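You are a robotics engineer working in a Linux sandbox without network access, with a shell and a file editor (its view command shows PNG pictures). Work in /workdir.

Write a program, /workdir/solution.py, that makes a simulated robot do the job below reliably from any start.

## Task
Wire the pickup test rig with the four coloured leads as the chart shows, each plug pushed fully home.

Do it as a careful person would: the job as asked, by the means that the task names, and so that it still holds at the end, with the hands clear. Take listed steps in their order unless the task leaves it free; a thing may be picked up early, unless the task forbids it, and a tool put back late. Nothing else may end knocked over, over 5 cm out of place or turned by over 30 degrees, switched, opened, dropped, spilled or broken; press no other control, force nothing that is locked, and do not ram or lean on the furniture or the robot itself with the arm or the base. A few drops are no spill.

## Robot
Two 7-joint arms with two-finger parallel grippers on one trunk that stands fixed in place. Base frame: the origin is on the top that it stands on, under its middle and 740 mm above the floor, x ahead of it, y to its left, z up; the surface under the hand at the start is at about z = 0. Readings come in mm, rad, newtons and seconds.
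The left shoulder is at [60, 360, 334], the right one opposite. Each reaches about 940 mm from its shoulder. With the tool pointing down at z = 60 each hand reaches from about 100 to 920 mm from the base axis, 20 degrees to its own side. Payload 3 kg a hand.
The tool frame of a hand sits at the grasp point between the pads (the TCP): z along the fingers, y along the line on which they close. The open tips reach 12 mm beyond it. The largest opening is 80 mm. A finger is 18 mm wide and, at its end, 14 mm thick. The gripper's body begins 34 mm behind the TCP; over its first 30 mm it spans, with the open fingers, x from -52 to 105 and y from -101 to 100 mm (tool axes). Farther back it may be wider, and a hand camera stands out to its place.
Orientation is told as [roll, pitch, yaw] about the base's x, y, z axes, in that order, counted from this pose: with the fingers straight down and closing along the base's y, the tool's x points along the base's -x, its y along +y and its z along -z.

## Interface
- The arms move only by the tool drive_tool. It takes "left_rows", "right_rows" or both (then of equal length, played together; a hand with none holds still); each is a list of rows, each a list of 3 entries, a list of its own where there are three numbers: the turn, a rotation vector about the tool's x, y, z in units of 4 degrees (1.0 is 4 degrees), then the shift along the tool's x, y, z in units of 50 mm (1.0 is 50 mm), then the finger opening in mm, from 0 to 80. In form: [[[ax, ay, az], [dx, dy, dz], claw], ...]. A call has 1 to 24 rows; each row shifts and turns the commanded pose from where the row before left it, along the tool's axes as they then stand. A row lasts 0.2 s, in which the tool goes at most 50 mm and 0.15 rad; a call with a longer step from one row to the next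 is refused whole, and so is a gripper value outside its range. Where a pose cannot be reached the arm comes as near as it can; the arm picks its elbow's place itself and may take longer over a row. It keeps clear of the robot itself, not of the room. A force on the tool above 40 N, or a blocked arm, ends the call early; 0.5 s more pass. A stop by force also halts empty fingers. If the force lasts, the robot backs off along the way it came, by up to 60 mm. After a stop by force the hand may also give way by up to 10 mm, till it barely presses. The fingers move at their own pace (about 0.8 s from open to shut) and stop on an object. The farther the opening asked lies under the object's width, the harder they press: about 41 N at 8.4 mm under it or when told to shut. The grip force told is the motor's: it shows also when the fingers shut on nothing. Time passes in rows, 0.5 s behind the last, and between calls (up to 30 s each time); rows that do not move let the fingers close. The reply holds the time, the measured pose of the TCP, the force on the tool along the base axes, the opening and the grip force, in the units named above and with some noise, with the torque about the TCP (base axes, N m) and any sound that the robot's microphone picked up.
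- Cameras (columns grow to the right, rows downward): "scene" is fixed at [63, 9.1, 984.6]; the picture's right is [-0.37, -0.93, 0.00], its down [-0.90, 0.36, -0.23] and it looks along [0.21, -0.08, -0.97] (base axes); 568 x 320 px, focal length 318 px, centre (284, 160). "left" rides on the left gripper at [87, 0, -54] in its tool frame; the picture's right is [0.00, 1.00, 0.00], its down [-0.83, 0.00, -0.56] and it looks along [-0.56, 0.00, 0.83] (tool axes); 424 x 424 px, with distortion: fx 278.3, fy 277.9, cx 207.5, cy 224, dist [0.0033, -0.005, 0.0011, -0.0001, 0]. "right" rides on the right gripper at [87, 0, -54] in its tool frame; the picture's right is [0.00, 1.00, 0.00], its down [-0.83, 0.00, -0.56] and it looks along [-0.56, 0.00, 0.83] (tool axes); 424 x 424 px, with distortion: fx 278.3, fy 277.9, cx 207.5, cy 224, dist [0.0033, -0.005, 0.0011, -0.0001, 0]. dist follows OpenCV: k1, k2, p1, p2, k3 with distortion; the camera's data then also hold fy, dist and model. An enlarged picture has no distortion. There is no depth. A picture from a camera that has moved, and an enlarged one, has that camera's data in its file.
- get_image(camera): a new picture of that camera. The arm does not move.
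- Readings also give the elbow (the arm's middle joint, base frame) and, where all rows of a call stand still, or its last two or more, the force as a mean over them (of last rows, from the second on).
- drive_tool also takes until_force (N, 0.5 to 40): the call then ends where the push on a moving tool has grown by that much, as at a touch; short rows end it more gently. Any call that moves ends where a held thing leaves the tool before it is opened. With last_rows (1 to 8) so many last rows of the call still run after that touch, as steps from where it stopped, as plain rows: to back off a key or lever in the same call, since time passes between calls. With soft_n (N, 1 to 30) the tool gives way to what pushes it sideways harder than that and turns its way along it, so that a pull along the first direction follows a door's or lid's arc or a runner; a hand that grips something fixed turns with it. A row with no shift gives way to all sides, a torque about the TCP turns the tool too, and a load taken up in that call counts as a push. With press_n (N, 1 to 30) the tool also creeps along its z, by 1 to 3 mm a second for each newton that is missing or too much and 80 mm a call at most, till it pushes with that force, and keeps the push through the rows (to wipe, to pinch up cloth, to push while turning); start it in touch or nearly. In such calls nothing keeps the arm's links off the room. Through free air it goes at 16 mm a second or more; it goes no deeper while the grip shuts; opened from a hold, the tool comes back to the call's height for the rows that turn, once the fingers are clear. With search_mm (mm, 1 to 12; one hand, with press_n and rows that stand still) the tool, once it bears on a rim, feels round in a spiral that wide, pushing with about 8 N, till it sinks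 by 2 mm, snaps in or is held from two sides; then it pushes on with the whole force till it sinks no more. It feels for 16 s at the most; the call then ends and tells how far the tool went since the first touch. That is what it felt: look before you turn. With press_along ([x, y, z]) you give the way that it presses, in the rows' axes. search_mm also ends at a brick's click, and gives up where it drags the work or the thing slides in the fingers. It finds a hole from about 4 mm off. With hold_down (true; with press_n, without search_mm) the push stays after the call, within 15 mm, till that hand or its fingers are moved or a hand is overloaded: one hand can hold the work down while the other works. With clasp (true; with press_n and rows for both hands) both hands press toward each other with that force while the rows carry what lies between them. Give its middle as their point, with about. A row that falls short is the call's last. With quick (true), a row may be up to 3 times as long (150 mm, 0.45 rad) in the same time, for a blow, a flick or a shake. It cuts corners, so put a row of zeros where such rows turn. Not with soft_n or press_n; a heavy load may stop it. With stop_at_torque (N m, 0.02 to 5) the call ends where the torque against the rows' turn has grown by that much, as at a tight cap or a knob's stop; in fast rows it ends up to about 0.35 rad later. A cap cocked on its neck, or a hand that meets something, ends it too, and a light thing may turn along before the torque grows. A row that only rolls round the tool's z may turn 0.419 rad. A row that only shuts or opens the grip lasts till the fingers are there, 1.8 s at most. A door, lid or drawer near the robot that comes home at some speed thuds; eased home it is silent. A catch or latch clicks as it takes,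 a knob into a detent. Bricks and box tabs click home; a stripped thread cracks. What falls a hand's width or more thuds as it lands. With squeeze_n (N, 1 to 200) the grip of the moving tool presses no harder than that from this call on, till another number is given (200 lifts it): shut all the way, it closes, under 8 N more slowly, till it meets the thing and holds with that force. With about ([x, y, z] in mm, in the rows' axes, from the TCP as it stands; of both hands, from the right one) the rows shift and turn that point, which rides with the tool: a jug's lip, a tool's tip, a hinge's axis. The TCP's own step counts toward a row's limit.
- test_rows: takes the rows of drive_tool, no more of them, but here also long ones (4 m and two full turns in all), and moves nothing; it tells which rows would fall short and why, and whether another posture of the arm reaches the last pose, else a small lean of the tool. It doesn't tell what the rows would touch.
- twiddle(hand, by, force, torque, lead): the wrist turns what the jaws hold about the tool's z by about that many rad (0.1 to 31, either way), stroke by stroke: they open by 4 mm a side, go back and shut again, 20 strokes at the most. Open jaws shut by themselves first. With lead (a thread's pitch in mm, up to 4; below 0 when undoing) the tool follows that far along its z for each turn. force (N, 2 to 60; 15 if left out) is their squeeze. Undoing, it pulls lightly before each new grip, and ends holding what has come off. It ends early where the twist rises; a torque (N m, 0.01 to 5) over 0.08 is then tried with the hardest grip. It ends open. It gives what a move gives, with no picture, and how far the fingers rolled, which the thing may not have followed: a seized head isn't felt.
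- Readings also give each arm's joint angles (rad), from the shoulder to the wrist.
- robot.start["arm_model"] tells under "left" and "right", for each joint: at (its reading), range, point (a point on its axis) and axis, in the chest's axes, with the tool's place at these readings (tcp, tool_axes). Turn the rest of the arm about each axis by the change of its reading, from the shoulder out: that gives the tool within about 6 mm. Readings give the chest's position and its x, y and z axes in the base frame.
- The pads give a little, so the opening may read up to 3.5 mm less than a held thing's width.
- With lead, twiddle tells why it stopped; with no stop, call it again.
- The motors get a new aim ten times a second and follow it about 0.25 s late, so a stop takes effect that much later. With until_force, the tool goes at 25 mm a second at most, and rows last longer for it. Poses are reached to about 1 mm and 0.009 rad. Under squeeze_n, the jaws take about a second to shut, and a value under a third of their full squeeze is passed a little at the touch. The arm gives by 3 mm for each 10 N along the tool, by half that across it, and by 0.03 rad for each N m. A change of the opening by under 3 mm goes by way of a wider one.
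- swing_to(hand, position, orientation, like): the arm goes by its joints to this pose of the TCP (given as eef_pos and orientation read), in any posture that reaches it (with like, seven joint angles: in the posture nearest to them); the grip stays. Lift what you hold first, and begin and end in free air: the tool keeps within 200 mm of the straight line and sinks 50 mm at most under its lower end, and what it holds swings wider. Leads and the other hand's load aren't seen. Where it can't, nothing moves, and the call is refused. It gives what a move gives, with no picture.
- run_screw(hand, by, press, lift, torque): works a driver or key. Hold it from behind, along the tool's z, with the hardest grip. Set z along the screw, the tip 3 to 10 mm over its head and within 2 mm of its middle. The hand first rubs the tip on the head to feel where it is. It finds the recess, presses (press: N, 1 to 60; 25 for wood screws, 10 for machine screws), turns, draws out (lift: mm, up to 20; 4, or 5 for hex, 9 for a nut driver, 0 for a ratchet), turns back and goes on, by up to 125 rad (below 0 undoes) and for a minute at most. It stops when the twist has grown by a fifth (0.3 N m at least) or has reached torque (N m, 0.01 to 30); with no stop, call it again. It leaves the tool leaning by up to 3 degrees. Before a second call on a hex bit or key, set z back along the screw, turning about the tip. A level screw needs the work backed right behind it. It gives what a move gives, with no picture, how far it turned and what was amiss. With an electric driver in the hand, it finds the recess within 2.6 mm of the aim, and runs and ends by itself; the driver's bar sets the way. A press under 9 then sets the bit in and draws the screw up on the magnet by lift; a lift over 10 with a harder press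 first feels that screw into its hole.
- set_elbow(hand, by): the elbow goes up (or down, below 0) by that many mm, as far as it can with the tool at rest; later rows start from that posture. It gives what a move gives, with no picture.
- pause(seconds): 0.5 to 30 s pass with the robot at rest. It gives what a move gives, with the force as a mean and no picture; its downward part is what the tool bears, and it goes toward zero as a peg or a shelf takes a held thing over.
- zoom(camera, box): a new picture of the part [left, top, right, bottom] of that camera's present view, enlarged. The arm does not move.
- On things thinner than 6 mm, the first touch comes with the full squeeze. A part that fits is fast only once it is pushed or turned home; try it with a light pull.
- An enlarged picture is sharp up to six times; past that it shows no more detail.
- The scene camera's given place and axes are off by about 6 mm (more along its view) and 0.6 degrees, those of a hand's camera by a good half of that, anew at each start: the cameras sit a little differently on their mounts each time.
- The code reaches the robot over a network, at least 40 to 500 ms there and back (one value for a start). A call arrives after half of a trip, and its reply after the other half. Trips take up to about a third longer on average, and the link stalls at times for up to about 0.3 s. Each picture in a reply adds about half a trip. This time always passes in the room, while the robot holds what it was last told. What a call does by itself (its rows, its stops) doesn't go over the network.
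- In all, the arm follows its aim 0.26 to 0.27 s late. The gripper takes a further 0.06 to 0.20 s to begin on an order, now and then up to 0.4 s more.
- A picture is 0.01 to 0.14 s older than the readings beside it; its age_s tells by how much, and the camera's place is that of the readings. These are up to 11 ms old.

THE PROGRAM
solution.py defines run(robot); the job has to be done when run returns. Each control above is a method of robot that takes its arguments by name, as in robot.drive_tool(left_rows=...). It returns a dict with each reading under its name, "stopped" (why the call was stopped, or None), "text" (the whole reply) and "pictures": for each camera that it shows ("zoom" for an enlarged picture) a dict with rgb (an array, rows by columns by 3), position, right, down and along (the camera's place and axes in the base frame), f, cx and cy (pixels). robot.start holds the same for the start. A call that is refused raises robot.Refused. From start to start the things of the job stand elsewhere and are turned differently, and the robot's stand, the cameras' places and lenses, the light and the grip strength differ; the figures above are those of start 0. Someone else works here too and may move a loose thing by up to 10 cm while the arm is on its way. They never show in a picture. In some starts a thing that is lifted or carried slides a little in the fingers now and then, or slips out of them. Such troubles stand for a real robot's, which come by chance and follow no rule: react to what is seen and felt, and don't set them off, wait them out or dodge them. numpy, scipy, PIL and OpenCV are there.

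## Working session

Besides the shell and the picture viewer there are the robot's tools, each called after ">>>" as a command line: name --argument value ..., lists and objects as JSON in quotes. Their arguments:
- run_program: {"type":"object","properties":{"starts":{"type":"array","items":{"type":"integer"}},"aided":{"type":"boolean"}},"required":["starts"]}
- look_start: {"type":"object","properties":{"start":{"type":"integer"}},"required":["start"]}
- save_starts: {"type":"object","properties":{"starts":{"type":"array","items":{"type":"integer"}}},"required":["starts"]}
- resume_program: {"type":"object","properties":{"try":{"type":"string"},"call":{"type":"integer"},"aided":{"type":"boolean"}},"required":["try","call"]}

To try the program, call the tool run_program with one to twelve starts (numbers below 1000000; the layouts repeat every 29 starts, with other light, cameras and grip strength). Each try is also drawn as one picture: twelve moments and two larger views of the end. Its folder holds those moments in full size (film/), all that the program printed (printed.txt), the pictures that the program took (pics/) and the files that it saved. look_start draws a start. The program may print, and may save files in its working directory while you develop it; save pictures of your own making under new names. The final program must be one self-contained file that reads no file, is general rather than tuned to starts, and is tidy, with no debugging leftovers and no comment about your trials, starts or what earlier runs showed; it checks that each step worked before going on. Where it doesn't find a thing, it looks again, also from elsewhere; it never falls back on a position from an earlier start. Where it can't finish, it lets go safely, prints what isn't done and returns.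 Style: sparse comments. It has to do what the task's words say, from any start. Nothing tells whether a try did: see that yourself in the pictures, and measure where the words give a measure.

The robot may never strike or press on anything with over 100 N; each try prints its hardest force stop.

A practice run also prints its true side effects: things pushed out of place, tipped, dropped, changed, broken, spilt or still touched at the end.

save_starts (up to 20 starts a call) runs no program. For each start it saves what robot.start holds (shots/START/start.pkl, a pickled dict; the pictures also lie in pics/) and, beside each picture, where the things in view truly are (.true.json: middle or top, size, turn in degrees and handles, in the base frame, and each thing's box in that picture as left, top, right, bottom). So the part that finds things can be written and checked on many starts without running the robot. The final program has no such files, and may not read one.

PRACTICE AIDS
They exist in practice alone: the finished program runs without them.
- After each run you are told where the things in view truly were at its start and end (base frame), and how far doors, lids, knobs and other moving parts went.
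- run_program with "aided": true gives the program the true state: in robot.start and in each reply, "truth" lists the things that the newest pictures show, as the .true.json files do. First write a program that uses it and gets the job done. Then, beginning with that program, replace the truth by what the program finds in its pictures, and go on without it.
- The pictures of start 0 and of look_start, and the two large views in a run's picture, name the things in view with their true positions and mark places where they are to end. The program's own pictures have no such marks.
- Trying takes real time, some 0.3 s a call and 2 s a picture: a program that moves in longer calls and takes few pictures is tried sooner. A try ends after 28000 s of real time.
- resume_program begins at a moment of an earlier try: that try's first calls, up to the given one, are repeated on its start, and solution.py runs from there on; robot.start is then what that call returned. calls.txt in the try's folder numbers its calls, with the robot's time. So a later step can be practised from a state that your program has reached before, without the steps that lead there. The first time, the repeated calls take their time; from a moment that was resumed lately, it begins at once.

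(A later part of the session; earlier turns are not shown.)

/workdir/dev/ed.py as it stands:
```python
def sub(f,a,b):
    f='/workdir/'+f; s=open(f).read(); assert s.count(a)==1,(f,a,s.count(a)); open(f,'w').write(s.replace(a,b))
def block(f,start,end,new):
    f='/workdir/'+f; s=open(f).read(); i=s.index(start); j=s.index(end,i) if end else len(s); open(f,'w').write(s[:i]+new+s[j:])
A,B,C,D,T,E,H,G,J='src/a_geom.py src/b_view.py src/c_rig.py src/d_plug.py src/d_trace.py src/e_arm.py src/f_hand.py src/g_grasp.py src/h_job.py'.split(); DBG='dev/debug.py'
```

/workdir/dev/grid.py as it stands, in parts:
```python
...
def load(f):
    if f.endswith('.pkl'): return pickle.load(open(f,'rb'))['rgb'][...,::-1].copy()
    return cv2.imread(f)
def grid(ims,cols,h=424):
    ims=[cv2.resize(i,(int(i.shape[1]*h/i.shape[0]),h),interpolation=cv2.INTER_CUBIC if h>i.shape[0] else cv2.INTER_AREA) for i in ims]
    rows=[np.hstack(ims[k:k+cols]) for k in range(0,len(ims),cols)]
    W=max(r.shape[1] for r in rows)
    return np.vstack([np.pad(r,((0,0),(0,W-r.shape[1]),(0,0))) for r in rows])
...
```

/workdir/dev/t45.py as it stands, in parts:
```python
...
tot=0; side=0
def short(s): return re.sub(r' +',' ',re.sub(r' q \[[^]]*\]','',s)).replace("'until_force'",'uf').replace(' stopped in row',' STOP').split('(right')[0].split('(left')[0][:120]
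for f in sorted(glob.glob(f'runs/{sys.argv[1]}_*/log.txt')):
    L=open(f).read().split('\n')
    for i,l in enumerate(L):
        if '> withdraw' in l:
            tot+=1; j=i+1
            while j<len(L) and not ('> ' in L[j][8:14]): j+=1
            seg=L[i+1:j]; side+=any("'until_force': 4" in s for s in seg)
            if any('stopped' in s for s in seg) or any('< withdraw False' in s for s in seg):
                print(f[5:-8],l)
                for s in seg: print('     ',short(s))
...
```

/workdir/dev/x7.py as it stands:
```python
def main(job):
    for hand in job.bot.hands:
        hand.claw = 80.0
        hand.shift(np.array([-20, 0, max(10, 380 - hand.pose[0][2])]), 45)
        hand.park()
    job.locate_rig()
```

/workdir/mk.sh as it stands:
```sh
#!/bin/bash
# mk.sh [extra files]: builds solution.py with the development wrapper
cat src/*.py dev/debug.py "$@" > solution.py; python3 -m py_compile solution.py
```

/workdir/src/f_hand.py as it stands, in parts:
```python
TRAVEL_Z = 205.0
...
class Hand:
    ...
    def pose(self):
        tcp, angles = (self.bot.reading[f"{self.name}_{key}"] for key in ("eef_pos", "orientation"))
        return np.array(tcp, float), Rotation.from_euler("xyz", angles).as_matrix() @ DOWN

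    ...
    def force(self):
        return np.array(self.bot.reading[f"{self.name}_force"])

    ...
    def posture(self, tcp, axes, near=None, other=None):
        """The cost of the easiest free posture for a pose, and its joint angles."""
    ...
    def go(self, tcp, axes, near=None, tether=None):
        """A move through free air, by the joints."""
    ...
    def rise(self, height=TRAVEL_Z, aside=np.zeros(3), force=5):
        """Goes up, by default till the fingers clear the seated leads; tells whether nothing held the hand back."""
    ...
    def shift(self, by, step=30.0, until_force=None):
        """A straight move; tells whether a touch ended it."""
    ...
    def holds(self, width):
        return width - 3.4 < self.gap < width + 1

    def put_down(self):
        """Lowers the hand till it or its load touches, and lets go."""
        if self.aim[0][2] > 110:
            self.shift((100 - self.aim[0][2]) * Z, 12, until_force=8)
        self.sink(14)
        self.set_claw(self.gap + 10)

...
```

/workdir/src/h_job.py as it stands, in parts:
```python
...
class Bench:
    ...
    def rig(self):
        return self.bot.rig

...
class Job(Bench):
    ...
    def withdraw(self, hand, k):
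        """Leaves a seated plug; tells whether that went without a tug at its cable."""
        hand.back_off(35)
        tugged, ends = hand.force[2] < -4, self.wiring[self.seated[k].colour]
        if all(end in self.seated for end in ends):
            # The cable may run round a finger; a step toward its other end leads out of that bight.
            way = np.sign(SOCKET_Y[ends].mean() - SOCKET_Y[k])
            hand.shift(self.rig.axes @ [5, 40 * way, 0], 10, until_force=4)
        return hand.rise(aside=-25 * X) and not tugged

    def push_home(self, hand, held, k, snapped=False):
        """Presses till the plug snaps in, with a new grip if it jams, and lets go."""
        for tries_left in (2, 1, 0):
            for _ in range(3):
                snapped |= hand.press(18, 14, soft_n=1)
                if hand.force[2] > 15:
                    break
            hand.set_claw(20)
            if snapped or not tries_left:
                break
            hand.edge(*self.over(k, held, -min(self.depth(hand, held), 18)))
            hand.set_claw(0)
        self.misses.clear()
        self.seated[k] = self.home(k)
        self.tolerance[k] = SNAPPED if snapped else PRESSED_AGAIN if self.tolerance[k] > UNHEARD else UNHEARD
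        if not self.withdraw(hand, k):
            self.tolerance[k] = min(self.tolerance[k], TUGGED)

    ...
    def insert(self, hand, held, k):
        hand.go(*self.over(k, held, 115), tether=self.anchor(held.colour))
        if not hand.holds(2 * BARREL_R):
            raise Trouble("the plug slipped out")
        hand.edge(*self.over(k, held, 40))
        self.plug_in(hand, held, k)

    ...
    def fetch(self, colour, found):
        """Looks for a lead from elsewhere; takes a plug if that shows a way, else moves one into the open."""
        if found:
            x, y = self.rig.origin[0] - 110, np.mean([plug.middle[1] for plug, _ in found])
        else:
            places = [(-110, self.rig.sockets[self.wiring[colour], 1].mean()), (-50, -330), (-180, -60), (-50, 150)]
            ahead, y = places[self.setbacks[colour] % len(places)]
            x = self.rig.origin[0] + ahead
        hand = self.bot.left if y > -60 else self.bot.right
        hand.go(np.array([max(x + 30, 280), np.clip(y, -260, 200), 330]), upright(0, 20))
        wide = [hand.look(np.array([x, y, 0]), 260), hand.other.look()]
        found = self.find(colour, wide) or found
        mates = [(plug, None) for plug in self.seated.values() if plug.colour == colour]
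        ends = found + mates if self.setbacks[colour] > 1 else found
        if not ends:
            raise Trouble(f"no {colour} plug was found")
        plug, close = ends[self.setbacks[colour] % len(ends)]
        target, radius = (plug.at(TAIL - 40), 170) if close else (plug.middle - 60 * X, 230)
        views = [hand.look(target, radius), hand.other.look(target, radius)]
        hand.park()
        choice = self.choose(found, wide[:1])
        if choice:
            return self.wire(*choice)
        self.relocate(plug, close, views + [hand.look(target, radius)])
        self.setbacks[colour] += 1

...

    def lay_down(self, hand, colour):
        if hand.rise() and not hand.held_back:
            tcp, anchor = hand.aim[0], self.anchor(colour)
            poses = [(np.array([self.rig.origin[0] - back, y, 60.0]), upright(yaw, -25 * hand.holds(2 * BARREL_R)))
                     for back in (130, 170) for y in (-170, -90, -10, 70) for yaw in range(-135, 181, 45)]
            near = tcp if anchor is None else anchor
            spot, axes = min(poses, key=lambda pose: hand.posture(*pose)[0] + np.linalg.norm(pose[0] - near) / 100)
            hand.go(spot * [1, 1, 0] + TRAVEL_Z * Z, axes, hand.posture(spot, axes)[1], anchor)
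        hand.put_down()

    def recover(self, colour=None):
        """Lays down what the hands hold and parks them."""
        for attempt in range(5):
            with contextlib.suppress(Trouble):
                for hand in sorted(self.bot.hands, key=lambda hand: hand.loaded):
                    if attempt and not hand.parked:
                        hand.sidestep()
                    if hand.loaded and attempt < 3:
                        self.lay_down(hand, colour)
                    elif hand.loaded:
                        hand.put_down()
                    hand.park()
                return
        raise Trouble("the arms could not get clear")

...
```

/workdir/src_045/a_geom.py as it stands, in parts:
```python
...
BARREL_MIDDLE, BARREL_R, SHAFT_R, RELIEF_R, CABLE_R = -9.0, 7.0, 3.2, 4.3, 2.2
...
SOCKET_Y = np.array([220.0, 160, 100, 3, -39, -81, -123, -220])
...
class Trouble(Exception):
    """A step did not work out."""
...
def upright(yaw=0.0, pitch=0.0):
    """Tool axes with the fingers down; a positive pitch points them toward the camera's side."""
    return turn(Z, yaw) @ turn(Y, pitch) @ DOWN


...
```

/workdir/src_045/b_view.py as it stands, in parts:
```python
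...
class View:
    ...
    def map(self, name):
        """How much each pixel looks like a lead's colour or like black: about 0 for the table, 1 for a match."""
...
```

```bash
cd /workdir; python3 - <<'EOF'
exec(open('dev/ed.py').read())
block(J,'''        tugged, ends = hand.force[2]''','''    def push_home(self''','''        tugged, ends = hand.force[2] < -4, self.wiring[self.seated[k].colour]
        if all(end in self.seated for end in ends) and (SOCKET_Y[ends].mean() - SOCKET_Y[k]) * hand.side < 0:
            # The cable may run round the outer finger; a step toward its other end leads out of that bight.
            hand.shift(self.rig.axes @ [5, -40 * hand.side, 0], 10, until_force=4)
        return hand.rise(aside=-25 * X) and not tugged

''')
sub(J,'''if self.setbacks[colour] > 1 else found''','''if self.setbacks[colour] > (8 if found else 1) else found''')
EOF
sed -n '/^397 /,/^440 /p' runs/058_start2056/log.txt | grep -v 'look \|height' | sed -E "s/ q \[[^]]*\]//; s/'until_force'/uf/; s/ stopped in row/ STOP/; s/\((right|left) hand.*//; s/  +/ /g" | cut -c1-150 | head -60
cat > dev/t46.py <<'EOF'
import sys,glob,cv2,os,pickle,numpy as np
sys.path.insert(0,'dev'); from grid import grid
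run,tag=sys.argv[1:3]; lo,hi=map(int,sys.argv[3:5])
V=pickle.load(open(f'runs/{run}/dbg.pkl','rb'))['views']
files=sorted(glob.glob(f'runs/{run}/pics/*_zoom.png'),key=lambda f:int(os.path.basename(f).split('_')[0]))[-len(V):]
ims=[]
for v,f in zip(V,files):
    if v['tag'] in tag.split(',') and lo<=v['n']<=hi:
        im=np.clip(cv2.imread(f)*1.2,0,255).astype(np.uint8); cv2.putText(im,str(v['n']),(5,30),0,1,(0,255,0),2); ims.append(im)
print(len(ims)); cv2.imwrite('v/t.png',grid(ims[:12],4,340))
EOF
python3 dev/t46.py 058_start2056 look_again,step 400 600
```

```text
397 749.1 . l 0 swing err [ 0.3 -0.1 -0.4] [ 410.2 -201. 110.6] F [-1.2 0.3 -0.5] g 13.2
397 749.1 > lay_down [left yellow]
398 753.7 . l 8 {uf: 5} [ 409. -199.9 205.8] F [-0.1 1.1 -0.6] g 13.2
399 760.3 . l 0 swing err [0.5 0.1 0. ] [280.3 70.1 205. ] F [0.4 0.3 0. ] g 13.2
400 765.3 . l 9 {uf: 8} [280.3 70.8 100.5] F [-0.5 -0.5 0.1] g 13.2
401 769.7 . l 22 {uf: 4} [280.9 69.9 37.5] F [-0.3 0.9 0. ] g 13.2 STOP 18 
402 771.0 . l 6 {uf: 4} [280.9 69.2 37.2] F [-0.7 -0.3 0.1] g 13.2 STOP 2 
403 772.2 . l 1 [280.9 69.2 37.1] F [-0.1 -0.1 -0.2] g 23.2
404 779.8 . l 14 {uf: 5} [280.5 70.3 207. ] F [-0.2 -0.4 -0.3] g 23.2
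405 782.5 . l 0 swing err [0.1 0.1 0.1] [420.1 330.1 500.1] F [-0.6 -0.7 -0.1] g 23.2
406 784.1 . l 1 [419.9 330. 499.7] F [-0.3 -0.4 -0.3] g 79.2
406 784.1 > inspect []
410 784.1 > look_at_socket [5]
411 788.7 . r 0 swing err [ 0.2 0.1 -0.4] [ 432.3 -153.5 391.3] F [ 0.3 0.3 -0.3] g 79.5
412 791.4 . r 0 swing err [-0.6 -0.4 -0.4] [ 340.7 -201.3 249.7] F [0.5 0.3 0.3] g 79.5
414 794.4 . r 0 swing err [-0.4 -0.6 -0.4] [ 409.7 -153.2 270.1] F [ 0.4 0. -0.4] g 79.5
415 796.7 . r 0 swing err [-0.4 -0.4 -0.2] [ 421.4 -268.9 249.9] F [ 0.5 0.1 -0.6] g 79.5
417 799.2 . r 0 swing err [ 0.1 0. -0.4] [ 420.1 -330. 499.6] F [ 0.4 0.2 -0.1] g 79.5
419 799.2 seated [1, 6, 7] {}
419 799.2 > step []
421 799.2 > find [yellow]
423 799.2 < find [[<yellow [277.5 84.6 7.8] [-0.981 0.152 -0.119] 0.77> [v422 v423]]]
423 799.2 truth [([410.0, 40.0, 51.0], 0), ([280.0, 83.0, 10.0], 78)]
423 799.2 plan <yellow [277.5 84.6 7.8] [-0.981 0.152 -0.119] 0.77> <G right [254. 88.3 13.4] (6.4, 0, 20.0, array([ 0. , -0. , -8.8]), 3.7)> 0.1s
423 799.2 > wire [<G right [254. 88.3 13.4] (6.4, 0, 20.0, array([ 0. , -0. , -8.8]), 3.7)>]
423 799.2 > look_again [<G right [254. 88.3 13.4] (6.4, 0, 20.0, array([ 0. , -0. , -8.8]), 3.7)> <function shaft_grips at 0x7f4c3ded3380>]
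424 808.0 . r 0 swing err [-0.2 0.6 -0.3] [253.8 88.9 204.7] F [ 0.2 -0.3 -0.3] g 79.5
425 809.7 . r 1 [253.8 88.9 204.6] F [-1. -0.7 0.2] g 19.6
426 811.1 . r 0 swing err [-0.4 0. -0.3] [253.6 88.3 118.1] F [ 0.2 -0.4 -0.4] g 19.6
427 811.1 plan <yellow [284.9 82.9 7. ] [-0.995 0.096 0. ] 0.95> <G right [261. 85.2 13.4] (6.4, 0, 20.0, array([0. , 0. , 6.5]), 4.5)> 0.1s
427 811.1 < look_again <G right [261. 85.2 13.4] (6.4, 0, 20.0, array([0. , 0. , 6.5]), 4.5)>
427 811.1 > take [<G right [261. 85.2 13.4] (6.4, 0, 20.0, array([0. , 0. , 6.5]), 4.5)>]
427 811.1 > close_on [<G right [261. 85.2 13.4] (6.4, 0, 20.0, array([0. , 0. , 6.5]), 4.5)> [261. 85.2 13.4]]
428 813.4 . r 0 swing err [ 0.1 -0.2 0.3] [261.1 85. 60.3] F [0.9 0.2 0.3] g 19.6
429 816.6 . r 12 {uf: 4} [261.1 86. 22.9] F [-0.5 -0.1 2.1] g 19.6 STOP 12 
430 817.9 . r 3 {uf: 4} [261.5 84.8 21.3] F [-0.6 -0.4 1.1] g 19.6 STOP 3 
431 819.0 . r 1 [260.8 85.3 22.7] F [-0.5 0.4 0.8] g 19.8
431 819.0 < close_on False
432 823.9 . r 9 {uf: 5} [226.5 89. 118.7] F [-0.2 0.1 0. ] g 20.0
432 823.9 > close_on [<G right [261. 85.2 13.4] (6.4, 0, 20.0, array([0. , 0. , 6.5]), 4.5)> [227.2 88.5 13.4]]
433 825.2 . r 0 swing err [0.2 0.5 0.4] [227.4 89. 60.4] F [-0.4 -0.4 -0.4] g 20.0
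434 828.6 . r 12 {uf: 4} [227.7 88.6 15.9] F [-0.3 -0.1 2.9] g 20.1 STOP 12 
435 829.9 . r 1 {uf: 4} [227.7 88.6 16. ] F [-0.6 0. 2.9] g 20.1 STOP 1 
436 831.0 . r 1 [227.4 88.2 16. ] F [ 0. -0.1 0.2] g 19.6
437 833.6 . r 9 {uf: 5} [260.4 85.3 17.2] F [-0.5 0.8 -0.1] g 19.6
438 835.1 . r 1 [261.7 86.4 19.1] F [ 0.1 -0.4 6.1] g 0.0
439 837.2 . r 1 [261.6 86.4 19.5] F [-0.2 -0.4 0.4] g 20.3
439 837.2 < close_on False
439 837.2 !! take the fingers did not get hold of the lead
441 837.2 !! wire the fingers did not get hold of the lead
442 846.6 . r 16 {uf: 5} [260.6 85.3 204.6] F [0.5 0.2 0.1] g 20.3
443 851.6 . r 0 swing err [0. 0.4 0.1] [ 420. -329.6 500.1] F [ 1.2 -0.7 0. ] g 20.3
444 853.2 . r 1 [ 420.3 -330. 500. ] F [-1. 0. -0.1] g 79.5
444 853.2 > inspect []
448 853.2 > look_at_socket [5]
449 857.8 . r 0 swing err [-0.3 0.2 -0. ] [ 431.8 -153.3 392. ] F [ 0.6 -0.6 -0.2] g 79.5
450 860.5 . r 0 swing err [-0.2 0.1 -0.1] [ 341.1 -200.8 250. ] F [0.2 0.2 0.6] g 79.5
452 863.5 . r 0 swing err [-0.1 0.1 -0.3] [ 410.5 -152.7 270.3] F [0. 0.3 0.3] g 79.5
453 865.7 . r 0 swing err [-0.2 -0. 0.2] [ 421.6 -268.5 250.3] F [ 0.5 0.1 -0.6] g 79.5
455 868.2 . r 0 swing err [-0.2 0.1 0. ] [ 419.8 -329.9 500. ] F [ 0.2 -0.2 -0.3] g 79.5
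14
```

View /workdir/v/t.png

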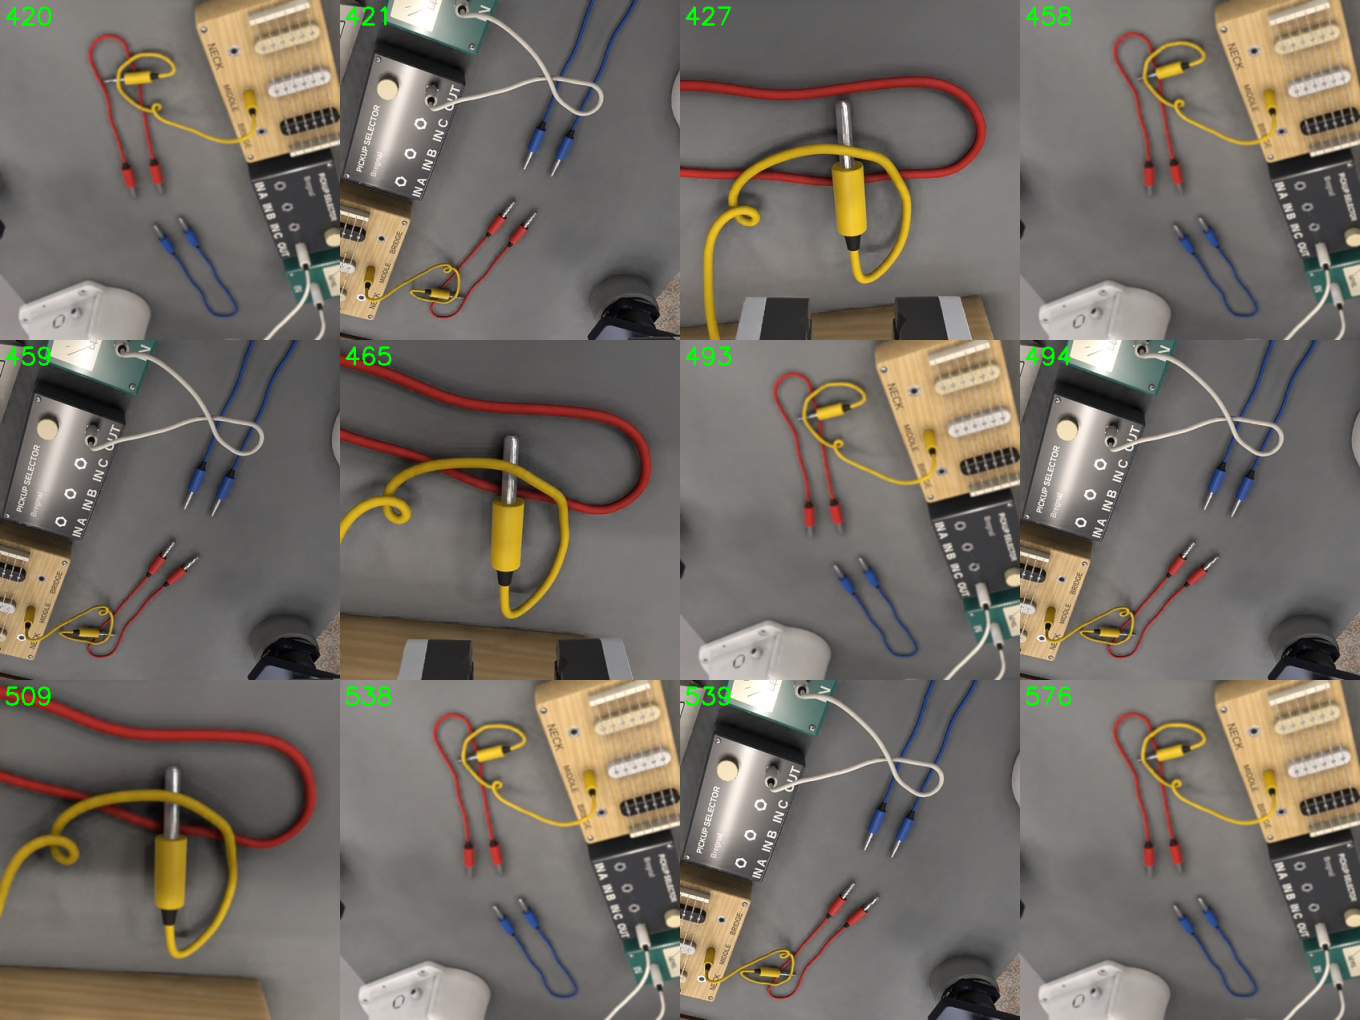

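```bash
cd /workdir; python3 - <<'EOF'
exec(open('dev/ed.py').read())
block(J,'''    def lay_down(self''','''    def recover(self''','''    def lay_down(self, hand, colour):
        """Lays a plug in front of the boxes, so far from its seated mate that the cable does not coil over it."""
        if hand.rise() and not hand.held_back:
            anchor = self.anchor(colour)
            near, span = (hand.aim[0], 0) if anchor is None else (anchor, 220)
            poses = [(np.array([self.rig.origin[0] - back, y, 60.0]), upright(yaw, -25 * hand.holds(2 * BARREL_R)))
                     for back in (130, 170) for y in (-170, -90, -10, 70) for yaw in range(-135, 181, 45)]
            costs = [hand.posture(*pose)[0] + abs(np.linalg.norm(pose[0] - near) - span) / 60 for pose in poses]
            spot, axes = poses[np.argmin(costs)]
            hand.go(spot * [1, 1, 0] + TRAVEL_Z * Z, axes, hand.posture(spot, axes)[1], anchor)
        hand.put_down()

''')
EOF
python3 dev/mkres3.py 058_start2056 '[6,7,1]' 5
cat > dev/x12.py <<'EOF'
_run = Job.run
def _first(self):
    hand = self.bot.left; hand.claw = 0.0
    self.setbacks[5] = 3
    self.lay_down(hand, 'yellow'); self.recover('yellow')
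    _run(self)
Job.run = _first
_step = Job.step
def step(self, leads):
    DBG['steps'] = DBG.get('steps', 0) + 1
    if DBG['steps'] > 4 or leads[0] != 'yellow': raise Trouble('enough')
    return _step(self, leads)
Job.step = step
EOF
./mk.sh dev/res3.py dev/x12.py
```

```text
(no output)
```

>>> resume_program --try "058_start2056" --call 397 --aided true

```text
start 2056: the program ran to its end; ended at 1386 s after 347 calls; force stops 0; side effects: none; picture: runs/059_start2056/film.png
truly, at the start (base frame, mm): red patch lead middle [257.0, 53.0, 3.0]; red jack plug middle [214.0, -77.0, 7.0], turned 177.0 degrees; red jack plug middle [253.0, -83.0, 7.0], turned -120.0 degrees; yellow patch lead middle [285.0, 107.0, 5.0]; yellow jack plug middle [338.0, -20.0, 7.0], turned -155.0 degrees; yellow jack plug middle [357.0, -6.0, 7.0], turned -156.0 degrees; blue patch lead middle [245.0, -342.0, 3.0]; blue jack plug middle [217.0, -207.0, 7.0], turned -5.0 degrees; blue jack plug middle [257.0, -205.0, 7.0], turned -11.0 degrees; white patch lead middle [337.0, -357.0, 3.0]; white jack plug middle [306.0, -224.0, 7.0], turned -3.0 degrees; white jack plug middle [346.0, -221.0, 7.0], turned -3.0 degrees; wiring chart middle [616.0, -95.0, 133.0], turned -95.0 degrees
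truly, at the end (base frame, mm): red patch lead middle [257.0, 53.0, 3.0]; red jack plug middle [215.0, -77.0, 7.0], turned -153.0 degrees; red jack plug middle [261.0, -85.0, 7.0], turned -179.0 degrees; yellow patch lead middle [344.0, -74.0, 43.0]; yellow jack plug middle [410.0, 40.0, 51.0], turned 93.0 degrees; yellow jack plug middle [301.0, -125.0, 12.0], turned -139.0 degrees; blue patch lead middle [245.0, -342.0, 3.0]; blue jack plug middle [217.0, -207.0, 7.0], turned -5.0 degrees; blue jack plug middle [257.0, -205.0, 7.0], turned -11.0 degrees; white patch lead middle [344.0, -310.0, 124.0]; white jack plug middle [410.0, -340.0, 51.0], turned 92.0 degrees; white jack plug middle [410.0, -243.0, 51.0], turned 63.0 degrees
The plug in selector IN C may not be home and is pressed again.
The plug in selector IN C may not be home and is pressed again.
The plug in selector IN C may not be home and is pressed again.
The yellow lead needs another try: the lead slipped out.
 "solution.py", line 1680, in run
    self.step(sorted(leads, key=lambda colour: self.setbacks[colour] // 9))
    ~~~~~~~~~^^^^^^^^^^^^^^^^^^^^^^^^^^^^^^^^^^^^^^^^^^^^^^^^^^^^^^^^^^^^^^
  File "solution.py", line 1820, in step
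    if DBG['steps'] > 4 or leads[0] != 'yellow': raise Trouble('enough')
                                                 ^^^^^^^^^^^^^^^^^^^^^^^
<run_path>.Trouble: enough
```

```bash
cd /workdir; grep -E '> (reseat|free_socket|rake|lay_down|relocate|wire|push_home)|!! (take|look_again|carry|hand_over|insert|lift) |< withdraw False|seated \[.*\{[0-9]' runs/059_start2056/log.txt | sed -E 's/  +/ /g' | cut -c1-120; grep -A3 '> lay_down' runs/059_start2056/log.txt | grep swing | cut -c1-100; python3 dev/t46.py 059_start2056 look_again,look_at_socket 0 600
```

```text
 0 0.0 > lay_down [left yellow]
 48 825.1 > relocate [<yellow [235.9 -71.8 7. ] [-0.147 0.989 0. ] 0.79>]
 82 890.2 > wire [<G right [ 290.4 -104.4 13.4] (6.4, 0, 20.0, array([ 0. , 0. , -54.2]), 4.7)>]
109 958.0 > push_home [left <yellow [-6.5 0. 16.9] [-0.393 0. 0.92 ] 0.78> 5 False]
134 1005.1 seated [1, 5, 6, 7] {5: np.float64(1.9939385841267363)}
134 1005.1 > reseat [5]
139 1017.5 > free_socket [left <yellow [-7. 0. 16.6] [-0.391 0. 0.921] 0.00> 5]
146 1027.0 > rake [left <yellow [-8.1 0. 19.1] [-0.391 0. 0.921] 0.00> 5]
154 1045.2 > push_home [left <yellow [-8.1 0. 19.1] [-0.391 0. 0.921] 0.00> 5 False]
179 1092.5 seated [1, 5, 6, 7] {5: np.float64(2.4847705777415543)}
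179 1092.5 > reseat [5]
184 1104.7 > free_socket [left <yellow [-7. 0. 16.6] [-0.391 0. 0.921] 0.00> 5]
191 1114.2 > rake [left <yellow [-8.4 0. 19.7] [-0.391 0. 0.921] 0.00> 5]
201 1129.0 > push_home [left <yellow [-8.4 0. 19.7] [-0.391 0. 0.921] 0.00> 5 False]
226 1175.2 seated [1, 5, 6, 7] {5: np.float64(3.2346287525180535)}
226 1175.2 > reseat [5]
231 1187.1 > free_socket [left <yellow [-7. 0. 16.6] [-0.391 0. 0.921] 0.00> 5]
232 1188.4 > lay_down [left yellow]
279 1259.9 > relocate [<yellow [235.8 -75.4 7. ] [-0.178 0.984 0. ] 0.74>]
289 1286.4 !! carry the lead slipped out
317 1321.5 > relocate [<yellow [240.5 -73.1 7. ] [-0.289 0.957 0. ] 0.74>]
  2 761.0      . l 0 swing err [ 0.5  0.1 -0.1] [240.3 -89.9 204.9] F [ 0.4 -0.2  0. ] g 13.0 q [ 1.
234 1199.2      . l 0 swing err [ 0.4 -0.1  0. ] [240.2 -90.1 205. ] F [ 0.5  0.7 -0.1] g 13.3 q [ 0
17
```

View /workdir/v/t.png

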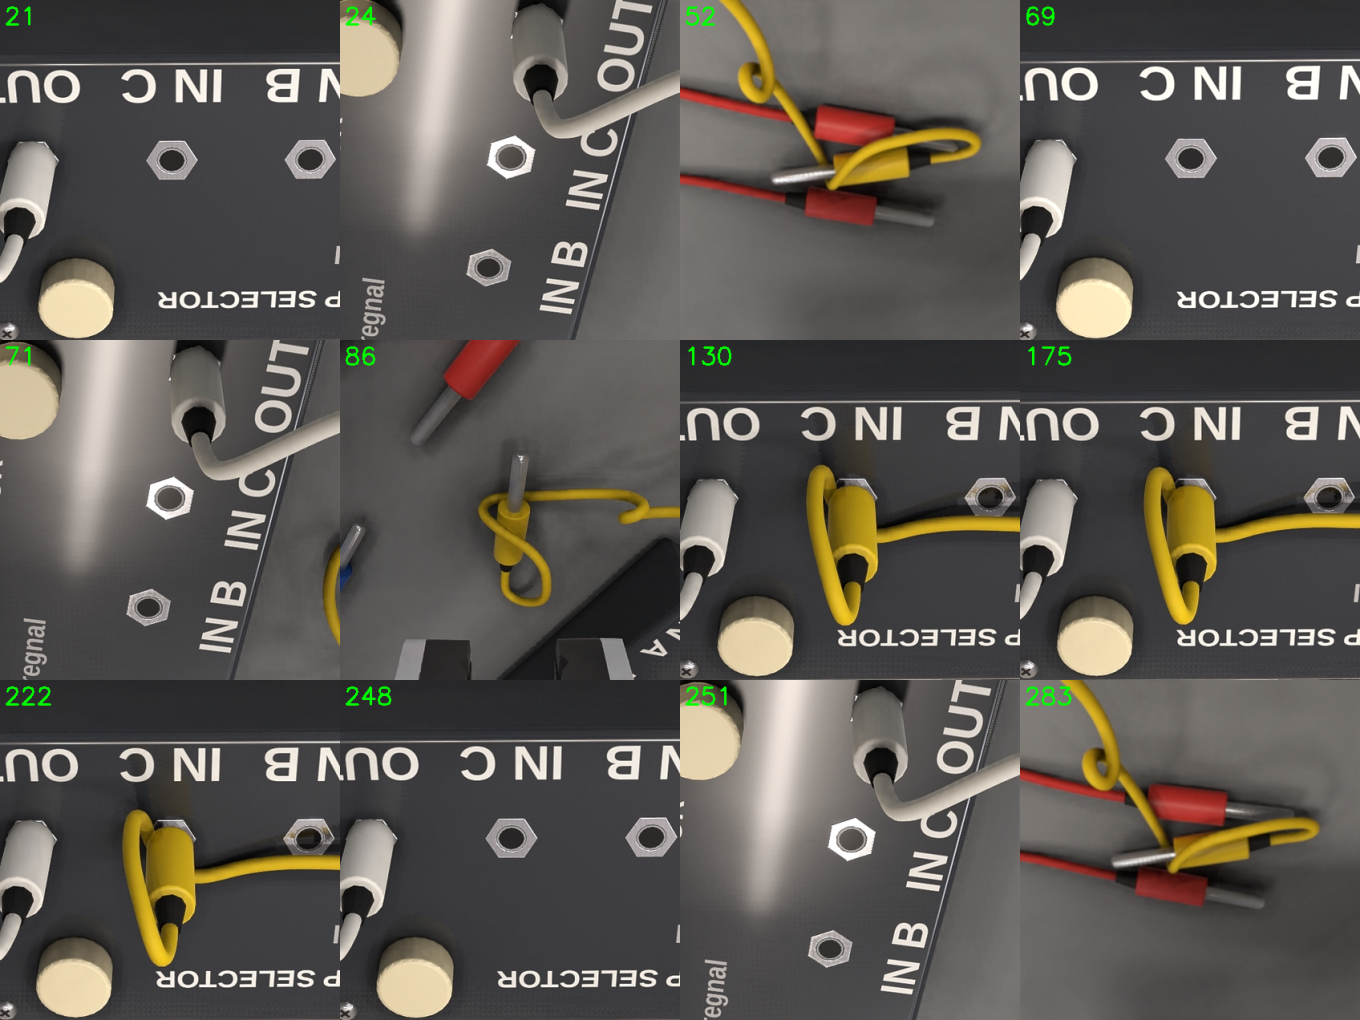

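```bash
cd /workdir && ls && diff -r src_045 src; wc -l src/*.py
```

```text
__pycache__
dev
final_030.py
final_037.py
final_038.py
final_045.py
mk.sh
pics
runs
shots
solution.py
src
src_022
src_023
src_024
src_029
src_030
src_037
src_045
start0
v
diff -r src_045/f_hand.py src/f_hand.py
197c197
<         for way, gap in ((None, 50), (None, 50), (Y, 16), (-Y, 16), (-X, 50)):
---
>         for gap, way in itertools.product((16, 50), (None, 0.4 * X + Y, 0.4 * X - Y, -X)):
205c205,206
<         self.rise(force=25)
---
>         if not self.rise(force=10):
>             raise Trouble(f"the {self.name} hand is caught")
diff -r src_045/h_job.py src/h_job.py
384a385,393
>     def withdraw(self, hand, k):
>         """Leaves a seated plug; tells whether that went without a tug at its cable."""
>         hand.back_off(35)
>         tugged, ends = hand.force[2] < -4, self.wiring[self.seated[k].colour]
>         if all(end in self.seated for end in ends) and (SOCKET_Y[ends].mean() - SOCKET_Y[k]) * hand.side < 0:
>             # The cable may run round the outer finger; a step toward its other end leads out of that bight.
>             hand.shift(self.rig.axes @ [5, -40 * hand.side, 0], 10, until_force=4)
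>         return hand.rise(aside=-25 * X) and not tugged
> 
400,401c409
<         hand.back_off(35)
<         if hand.force[2] < -4 or not hand.rise(aside=-25 * X):
---
>         if not self.withdraw(hand, k):
508,509c516,518
<         mates = [plug for plug in self.seated.values() if plug.colour == colour]
<         if not found and not (mates and self.setbacks[colour] > 1):
---
>         mates = [(plug, None) for plug in self.seated.values() if plug.colour == colour]
>         ends = found + mates if self.setbacks[colour] > (8 if found else 1) else found
>         if not ends:
511,512c520,521
<         plug, close = found[self.setbacks[colour] % len(found)] if found else (mates[0], None)
<         target, radius = (plug.at(TAIL - 40), 170) if found else (plug.middle - 60 * X, 230)
---
>         plug, close = ends[self.setbacks[colour] % len(ends)]
>         target, radius = (plug.at(TAIL - 40), 170) if close else (plug.middle - 60 * X, 230)
548a558
>         """Lays a plug in front of the boxes, so far from its seated mate that the cable does not coil over it."""
550c560,561
<             tcp, anchor = hand.aim[0], self.anchor(colour)
---
>             anchor = self.anchor(colour)
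>             near, span = (hand.aim[0], 0) if anchor is None else (anchor, 220)
553,554c564,565
<             near = tcp if anchor is None else anchor
<             spot, axes = min(poses, key=lambda pose: hand.posture(*pose)[0] + np.linalg.norm(pose[0] - near) / 100)
---
>             costs = [hand.posture(*pose)[0] + abs(np.linalg.norm(pose[0] - near) - span) / 60 for pose in poses]
>             spot, axes = poses[np.argmin(costs)]
  104 src/a_geom.py
   86 src/b_view.py
   94 src/c_rig.py
   72 src/d_chart.py
  186 src/d_plug.py
   31 src/d_trace.py
  110 src/e_arm.py
  282 src/f_hand.py
  114 src/g_grasp.py
  623 src/h_job.py
 1702 total
```

```bash
cd /workdir && python3 - <<'E'
a=open('src_045/h_job.py').read(); b=open('src/h_job.py').read()
i=a.index('    def lay_down'); j=a.index('    def recover')
k=b.index('    def lay_down'); l=b.index('    def recover')
print(a[i:j]); 
open('src/h_job.py','w').write(b[:k]+a[i:j]+b[l:])
E
diff -r src_045 src; cat src/*.py > solution.py; python3 -m py_compile solution.py && awk 'length>120' solution.py | wc -l; python3 -m pyflakes solution.py 2>&1 | head; cp solution.py final_060.py; cp -r src src_060; cat src/f_hand.py
```

```text
    def lay_down(self, hand, colour):
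        if hand.rise() and not hand.held_back:
            tcp, anchor = hand.aim[0], self.anchor(colour)
            poses = [(np.array([self.rig.origin[0] - back, y, 60.0]), upright(yaw, -25 * hand.holds(2 * BARREL_R)))
                     for back in (130, 170) for y in (-170, -90, -10, 70) for yaw in range(-135, 181, 45)]
            near = tcp if anchor is None else anchor
            spot, axes = min(poses, key=lambda pose: hand.posture(*pose)[0] + np.linalg.norm(pose[0] - near) / 100)
            hand.go(spot * [1, 1, 0] + TRAVEL_Z * Z, axes, hand.posture(spot, axes)[1], anchor)
        hand.put_down()


diff -r src_045/f_hand.py src/f_hand.py
197c197
<         for way, gap in ((None, 50), (None, 50), (Y, 16), (-Y, 16), (-X, 50)):
---
>         for gap, way in itertools.product((16, 50), (None, 0.4 * X + Y, 0.4 * X - Y, -X)):
205c205,206
<         self.rise(force=25)
---
>         if not self.rise(force=10):
>             raise Trouble(f"the {self.name} hand is caught")
diff -r src_045/h_job.py src/h_job.py
384a385,393
>     def withdraw(self, hand, k):
>         """Leaves a seated plug; tells whether that went without a tug at its cable."""
>         hand.back_off(35)
>         tugged, ends = hand.force[2] < -4, self.wiring[self.seated[k].colour]
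>         if all(end in self.seated for end in ends) and (SOCKET_Y[ends].mean() - SOCKET_Y[k]) * hand.side < 0:
>             # The cable may run round the outer finger; a step toward its other end leads out of that bight.
>             hand.shift(self.rig.axes @ [5, -40 * hand.side, 0], 10, until_force=4)
>         return hand.rise(aside=-25 * X) and not tugged
> 
400,401c409
<         hand.back_off(35)
<         if hand.force[2] < -4 or not hand.rise(aside=-25 * X):
---
>         if not self.withdraw(hand, k):
508,509c516,518
<         mates = [plug for plug in self.seated.values() if plug.colour == colour]
<         if not found and not (mates and self.setbacks[colour] > 1):
---
>         mates = [(plug, None) for plug in self.seated.values() if plug.colour == colour]
>         ends = found + mates if self.setbacks[colour] > (8 if found else 1) else found
>         if not ends:
511,512c520,521
<         plug, close = found[self.setbacks[colour] % len(found)] if found else (mates[0], None)
<         target, radius = (plug.at(TAIL - 40), 170) if found else (plug.middle - 60 * X, 230)
---
>         plug, close = ends[self.setbacks[colour] % len(ends)]
>         target, radius = (plug.at(TAIL - 40), 170) if close else (plug.middle - 60 * X, 230)
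0
python3.13: No module named pyflakes


TRAVEL_Z = 205.0


def keeps_near_line(tcps):
    """Whether a path is one that the robot accepts for a single swing."""
    ends = tcps[0], tcps[-1] + 1e-3
    return segment_distance(tcps, *ends).max() < 165 and tcps[:, 2].min() > min(end[2] for end in ends) - 30


def shortened(way, free):
    """A way through postures without those that can be skipped."""
    if len(way) < 3:
        return way
    onward = next(k for k in range(len(way) - 1, 0, -1) if free(way[0], way[k]))
    return way[:1] + shortened(way[onward:], free)


class Hand:
    def __init__(self, bot, name, side):
        self.bot, self.name, self.side = bot, name, side
        self.claw = float(np.clip(self.gap, 0, 80))
        self.aim = self.pose
        self.arm = Arm(bot.reading, name)
        self.camera = Camera(bot.reading["pictures"][name], *self.pose)
        self.parking = np.array([420.0, 330 * side, 500]), upright(-110 * side)

    @property
    def pose(self):
        tcp, angles = (self.bot.reading[f"{self.name}_{key}"] for key in ("eef_pos", "orientation"))
        return np.array(tcp, float), Rotation.from_euler("xyz", angles).as_matrix() @ DOWN

    @property
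    def joints(self):
        return np.array(self.bot.reading[f"{self.name}_joint angles"])

    @property
    def gap(self):
        return self.bot.reading[f"{self.name}_finger_gap"]

    @property
    def force(self):
        return np.array(self.bot.reading[f"{self.name}_force"])

    @property
    def loaded(self):
        return self.gap > self.claw + 1.5

    @property
    def held_back(self):
        return np.linalg.norm(self.force) > 4

    @property
    def parked(self):
        return np.linalg.norm(self.pose[0] - self.parking[0]) < 5

    @property
    def other(self):
        return self.bot.right if self is self.bot.left else self.bot.left

    def clearance(self, q, other=None):
        balls = self.other.arm.balls((self.other.joints if other is None else other)[None])[0]
        balls[np.r_[:5, HAND_BALLS:len(balls)], 3] += 12
        return self.arm.clearance(q, np.vstack([balls, POST]), self.bot.rig)

    def posture(self, tcp, axes, near=None, other=None):
        """The cost of the easiest free posture for a pose, and its joint angles."""
        q = self.arm.postures(tcp, axes)
        if not len(q):
            return np.inf, None
        cost = self.arm.strain(q) + (0 if near is None else 4 * ((q - near) ** 2).sum(1))
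        best = np.argsort(cost)[:60:3]
        gap = self.clearance(q[best], other)
        cost = cost[best] + np.where(gap > 2, (np.maximum(18 - gap, 0) / 10) ** 2, np.inf)
        return (cost.min(), q[best][cost.argmin()]) if cost.min() < np.inf else (np.inf, None)

    def follows(self, corners, axes, joints):
        """Whether the tool can go in straight lines through these places without the arm having to twist."""
        for start, end in zip(corners, corners[1:]):
            for tcp in np.linspace(start, end, int(np.linalg.norm(end - start) / 50) + 2)[1:]:
                cost, joints = self.posture(tcp, axes, joints)
                if cost > 9:
                    return False
        return True

    def route(self, goal, tether, attempt):
        """The postures to pass on the way to another one, or None. Later attempts avoid the straight way."""
        start, random = self.joints, np.random.default_rng(attempt)
        ends = np.array([start, goal])
        gaps, places = self.clearance(ends), self.arm.chain(ends)[2]
        floor = min(places[:, 2].min() - 12, 290)
        leash = None if tether is None else max(np.linalg.norm(places - tether, axis=1).max() + 15, 250)
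        growth = max(25, 57 / (np.linalg.norm(goal - start) + 1e-3))

        def free(a, b):
            path = np.linspace(a, b, max(12, int(np.linalg.norm(b - a) / 0.13)))
            tcps = self.arm.chain(path)[2]
            margins = np.minimum(22, (gaps - 3 + growth * np.linalg.norm(path[:, None] - ends, axis=-1)).min(1))
            taut = leash and np.linalg.norm(tcps - tether, axis=1).max() > leash
            return (tcps[:, 2].min() > floor and not taut and keeps_near_line(tcps)
                    and (self.clearance(path) > margins).all())

        def around(q, spread):
            return np.clip(q + spread * random.normal(size=7), self.arm.low + 0.1, self.arm.high - 0.1)

        if not attempt and free(start, goal):
            return []
        for spread in np.r_[0.1 * max(attempt - 1, 0), np.linspace(0.1, 0.7, 200)]:
            via = around(ends.mean(0), spread)
            if free(start, via) and free(via, goal):
                return [via]
        ways = [[start]]
        for _ in range(1000):
            target = around(goal + random.uniform() * (start - goal), 0.8)
            way = min(ways, key=lambda way: np.linalg.norm(way[-1] - target))
            via = around(way[-1] + 0.45 * unit(target - way[-1]), 0)
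            if free(way[-1], via):
                ways.append(way + [via])
                if free(via, goal):
                    return shortened(ways[-1] + [goal], free)[1:-1]
        return None

    def sidestep(self):
        """A short straight move to where the arm has more room."""
        def room(way):
            q = self.posture(tcp + way, axes, self.joints)[1]
            return -np.inf if q is None else min(self.clearance(q[None])[0], 40) + way @ [0, self.side, 1] / 8

        tcp, axes = self.aim = self.pose
        ways = 40 * unit([way for way in itertools.product((-1, 0, 1), (-1, 0, 1), (0, 1)) if any(way)])
        self.shift(max(ways, key=room), 10, until_force=8)

    def swing(self, tcp, axes, like):
        angles = Rotation.from_matrix(axes @ DOWN).as_euler("xyz")
        reply = self.bot.call("swing_to", hand=self.name, position=tcp.tolist(), orientation=angles.tolist(),
                              like=like.tolist())
        self.arrive(reply, (tcp, axes))

    def arrive(self, reply, goal):
        tcp, axes = self.aim = self.pose
        if reply["stopped"]:
            raise Trouble(f"the {self.name} hand was stopped: {reply['stopped']}")
        if np.linalg.norm(tcp - goal[0]) > 9 or angle_between(axes, goal[1]) > 3:
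            raise Trouble(f"the {self.name} hand fell short")
        self.aim = goal

    def go(self, tcp, axes, near=None, tether=None):
        """A move through free air, by the joints."""
        _, goal = self.posture(tcp, axes, near)
        if goal is None:
            raise Trouble(f"the {self.name} arm cannot reach {tcp.round()}")
        for attempt in range(5):
            vias = self.route(goal, tether, attempt)
            if vias is None:
                self.sidestep()
                continue
            with contextlib.suppress(Refusal):
                for via in vias:
                    self.swing(*(v[0] for v in self.arm.chain(via[None])[2:]), via)
                return self.swing(tcp, axes, goal)
        raise Trouble(f"the {self.name} arm found no way")

    def edge(self, tcp, axes):
        """A short and exact move in the present posture."""
        try:
            self.swing(tcp, axes, self.joints)
        except Refusal:
            self.shift(tcp - self.aim[0], 15)

    def back_off(self, distance):
        tcp, axes = self.pose
        self.edge(tcp - distance * axes[:, 2], axes)

    def sink(self, height):
        """Goes down to a height, on through cables that give way; tells whether it ended on something firm."""
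        for _ in range(3):
            before = self.aim[0][2]
            if not self.shift((height - before) * Z, 4, until_force=4):
                return False
            if self.pose[0][2] > before - 2.5 or self.pose[0][2] < height + 1:
                break
        return True

    def rise(self, height=TRAVEL_Z, aside=np.zeros(3), force=5):
        """Goes up, by default till the fingers clear the seated leads; tells whether nothing held the hand back."""
        goal = self.aim[0] * [1, 1, 0] + aside + height * Z
        for _ in range(2):
            if self.aim[0][2] > height - 5 or not self.shift(goal - self.aim[0], 12, until_force=force):
                return True
            if self.force[2] < -0.6 * force:
                break
        return False

    def clear_out(self):
        """Rises with empty fingers; where a cable has caught the hand, it ducks and sidles out from under it."""
        for gap, way in itertools.product((16, 50), (None, 0.4 * X + Y, 0.4 * X - Y, -X)):
            if self.rise():
                return
            way = self.force * [1, 1, 0] if way is None else way
            if self.aim[0][2] > 110:
                self.shift(-min(30, self.aim[0][2] - 100) * Z, 10, until_force=5)
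                self.set_claw(gap)
            self.shift((70 if self.aim[0][2] > 95 else 15) * unit(way), 10, until_force=5)
        if not self.rise(force=10):
            raise Trouble(f"the {self.name} hand is caught")

    def park(self):
        if not self.parked:
            self.clear_out()
            self.go(*self.parking)
        if self.claw < 80:
            self.set_claw(80)

    def still(self, count=1):
        return [[[0, 0, 0], [0, 0, 0], self.claw]] * count

    def drive(self, rows, **options):
        return self.bot.call("drive_tool", **{f"{self.name}_rows": rows}, **options)

    def shift(self, by, step=30.0, until_force=None):
        """A straight move; tells whether a touch ended it."""
        tcp, axes = self.aim
        count = int(np.clip(np.ceil(np.linalg.norm(by) / step), 1, 24))
        rows = [[[0, 0, 0], (by @ axes / 50 / count).tolist(), self.claw]] * count
        reply = self.drive(rows, **({"until_force": until_force} if until_force else {}))
        if until_force and reply["stopped"]:
            self.aim = self.pose
            return True
        self.arrive(reply, (tcp + by, axes))
        return False

    def press(self, force, rows, **options):
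        """Pushes straight down; tells whether something was heard to snap in."""
        reply = self.drive(self.still(rows), press_n=force, press_along=(-Z @ self.pose[1]).tolist(), **options)
        self.aim = self.pose
        return "snap" in reply["text"]

    def set_claw(self, gap):
        self.claw = float(gap)
        self.drive(self.still())

    def holds(self, width):
        return width - 3.4 < self.gap < width + 1

    def put_down(self):
        """Lowers the hand till it or its load touches, and lets go."""
        if self.aim[0][2] > 110:
            self.shift((100 - self.aim[0][2]) * Z, 12, until_force=8)
        self.sink(14)
        self.set_claw(self.gap + 10)

    def look(self, at=None, radius=0.0):
        """A picture from the hand at rest, enlarged around a point if one is given."""
        camera, (tcp, axes) = self.camera, self.pose
        half = camera.size.min() / 2
        middle = camera.size / 2
        if at is not None:
            d = ((at - tcp) @ axes - camera.place) @ camera.axes
            half = np.clip(camera.f * radius * np.linalg.norm(d) / d[2] ** 2, half / 6, half)
            middle = np.clip(camera.centre + camera.f * d[:2] / d[2], half, camera.size - half)
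        box = [int(round(v)) for v in (*(middle - half), *(middle + half))]
        picture = self.bot.robot.zoom(camera=self.name, box=box)["pictures"]["zoom"]
        return View(picture, camera, [(*hand.pose, hand.gap) for hand in (self, self.other)])

    def aiming(self, target, distance, axes):
        """The pose from which the camera looks straight at a point."""
        return target - axes @ (distance * self.camera.axes[:, 2] + self.camera.place), axes


class Bot:
    def __init__(self, robot):
        self.robot, self.reading, self.rig = robot, robot.start, None
        self.left, self.right = Hand(self, "left", 1), Hand(self, "right", -1)
        self.hands = [self.left, self.right]

    def call(self, tool, **arguments):
        try:
            self.reading = getattr(self.robot, tool)(**arguments)
        except self.robot.Refused as refusal:
            raise Refusal(f"{tool} was refused: {refusal}") from None
        return self.reading
```

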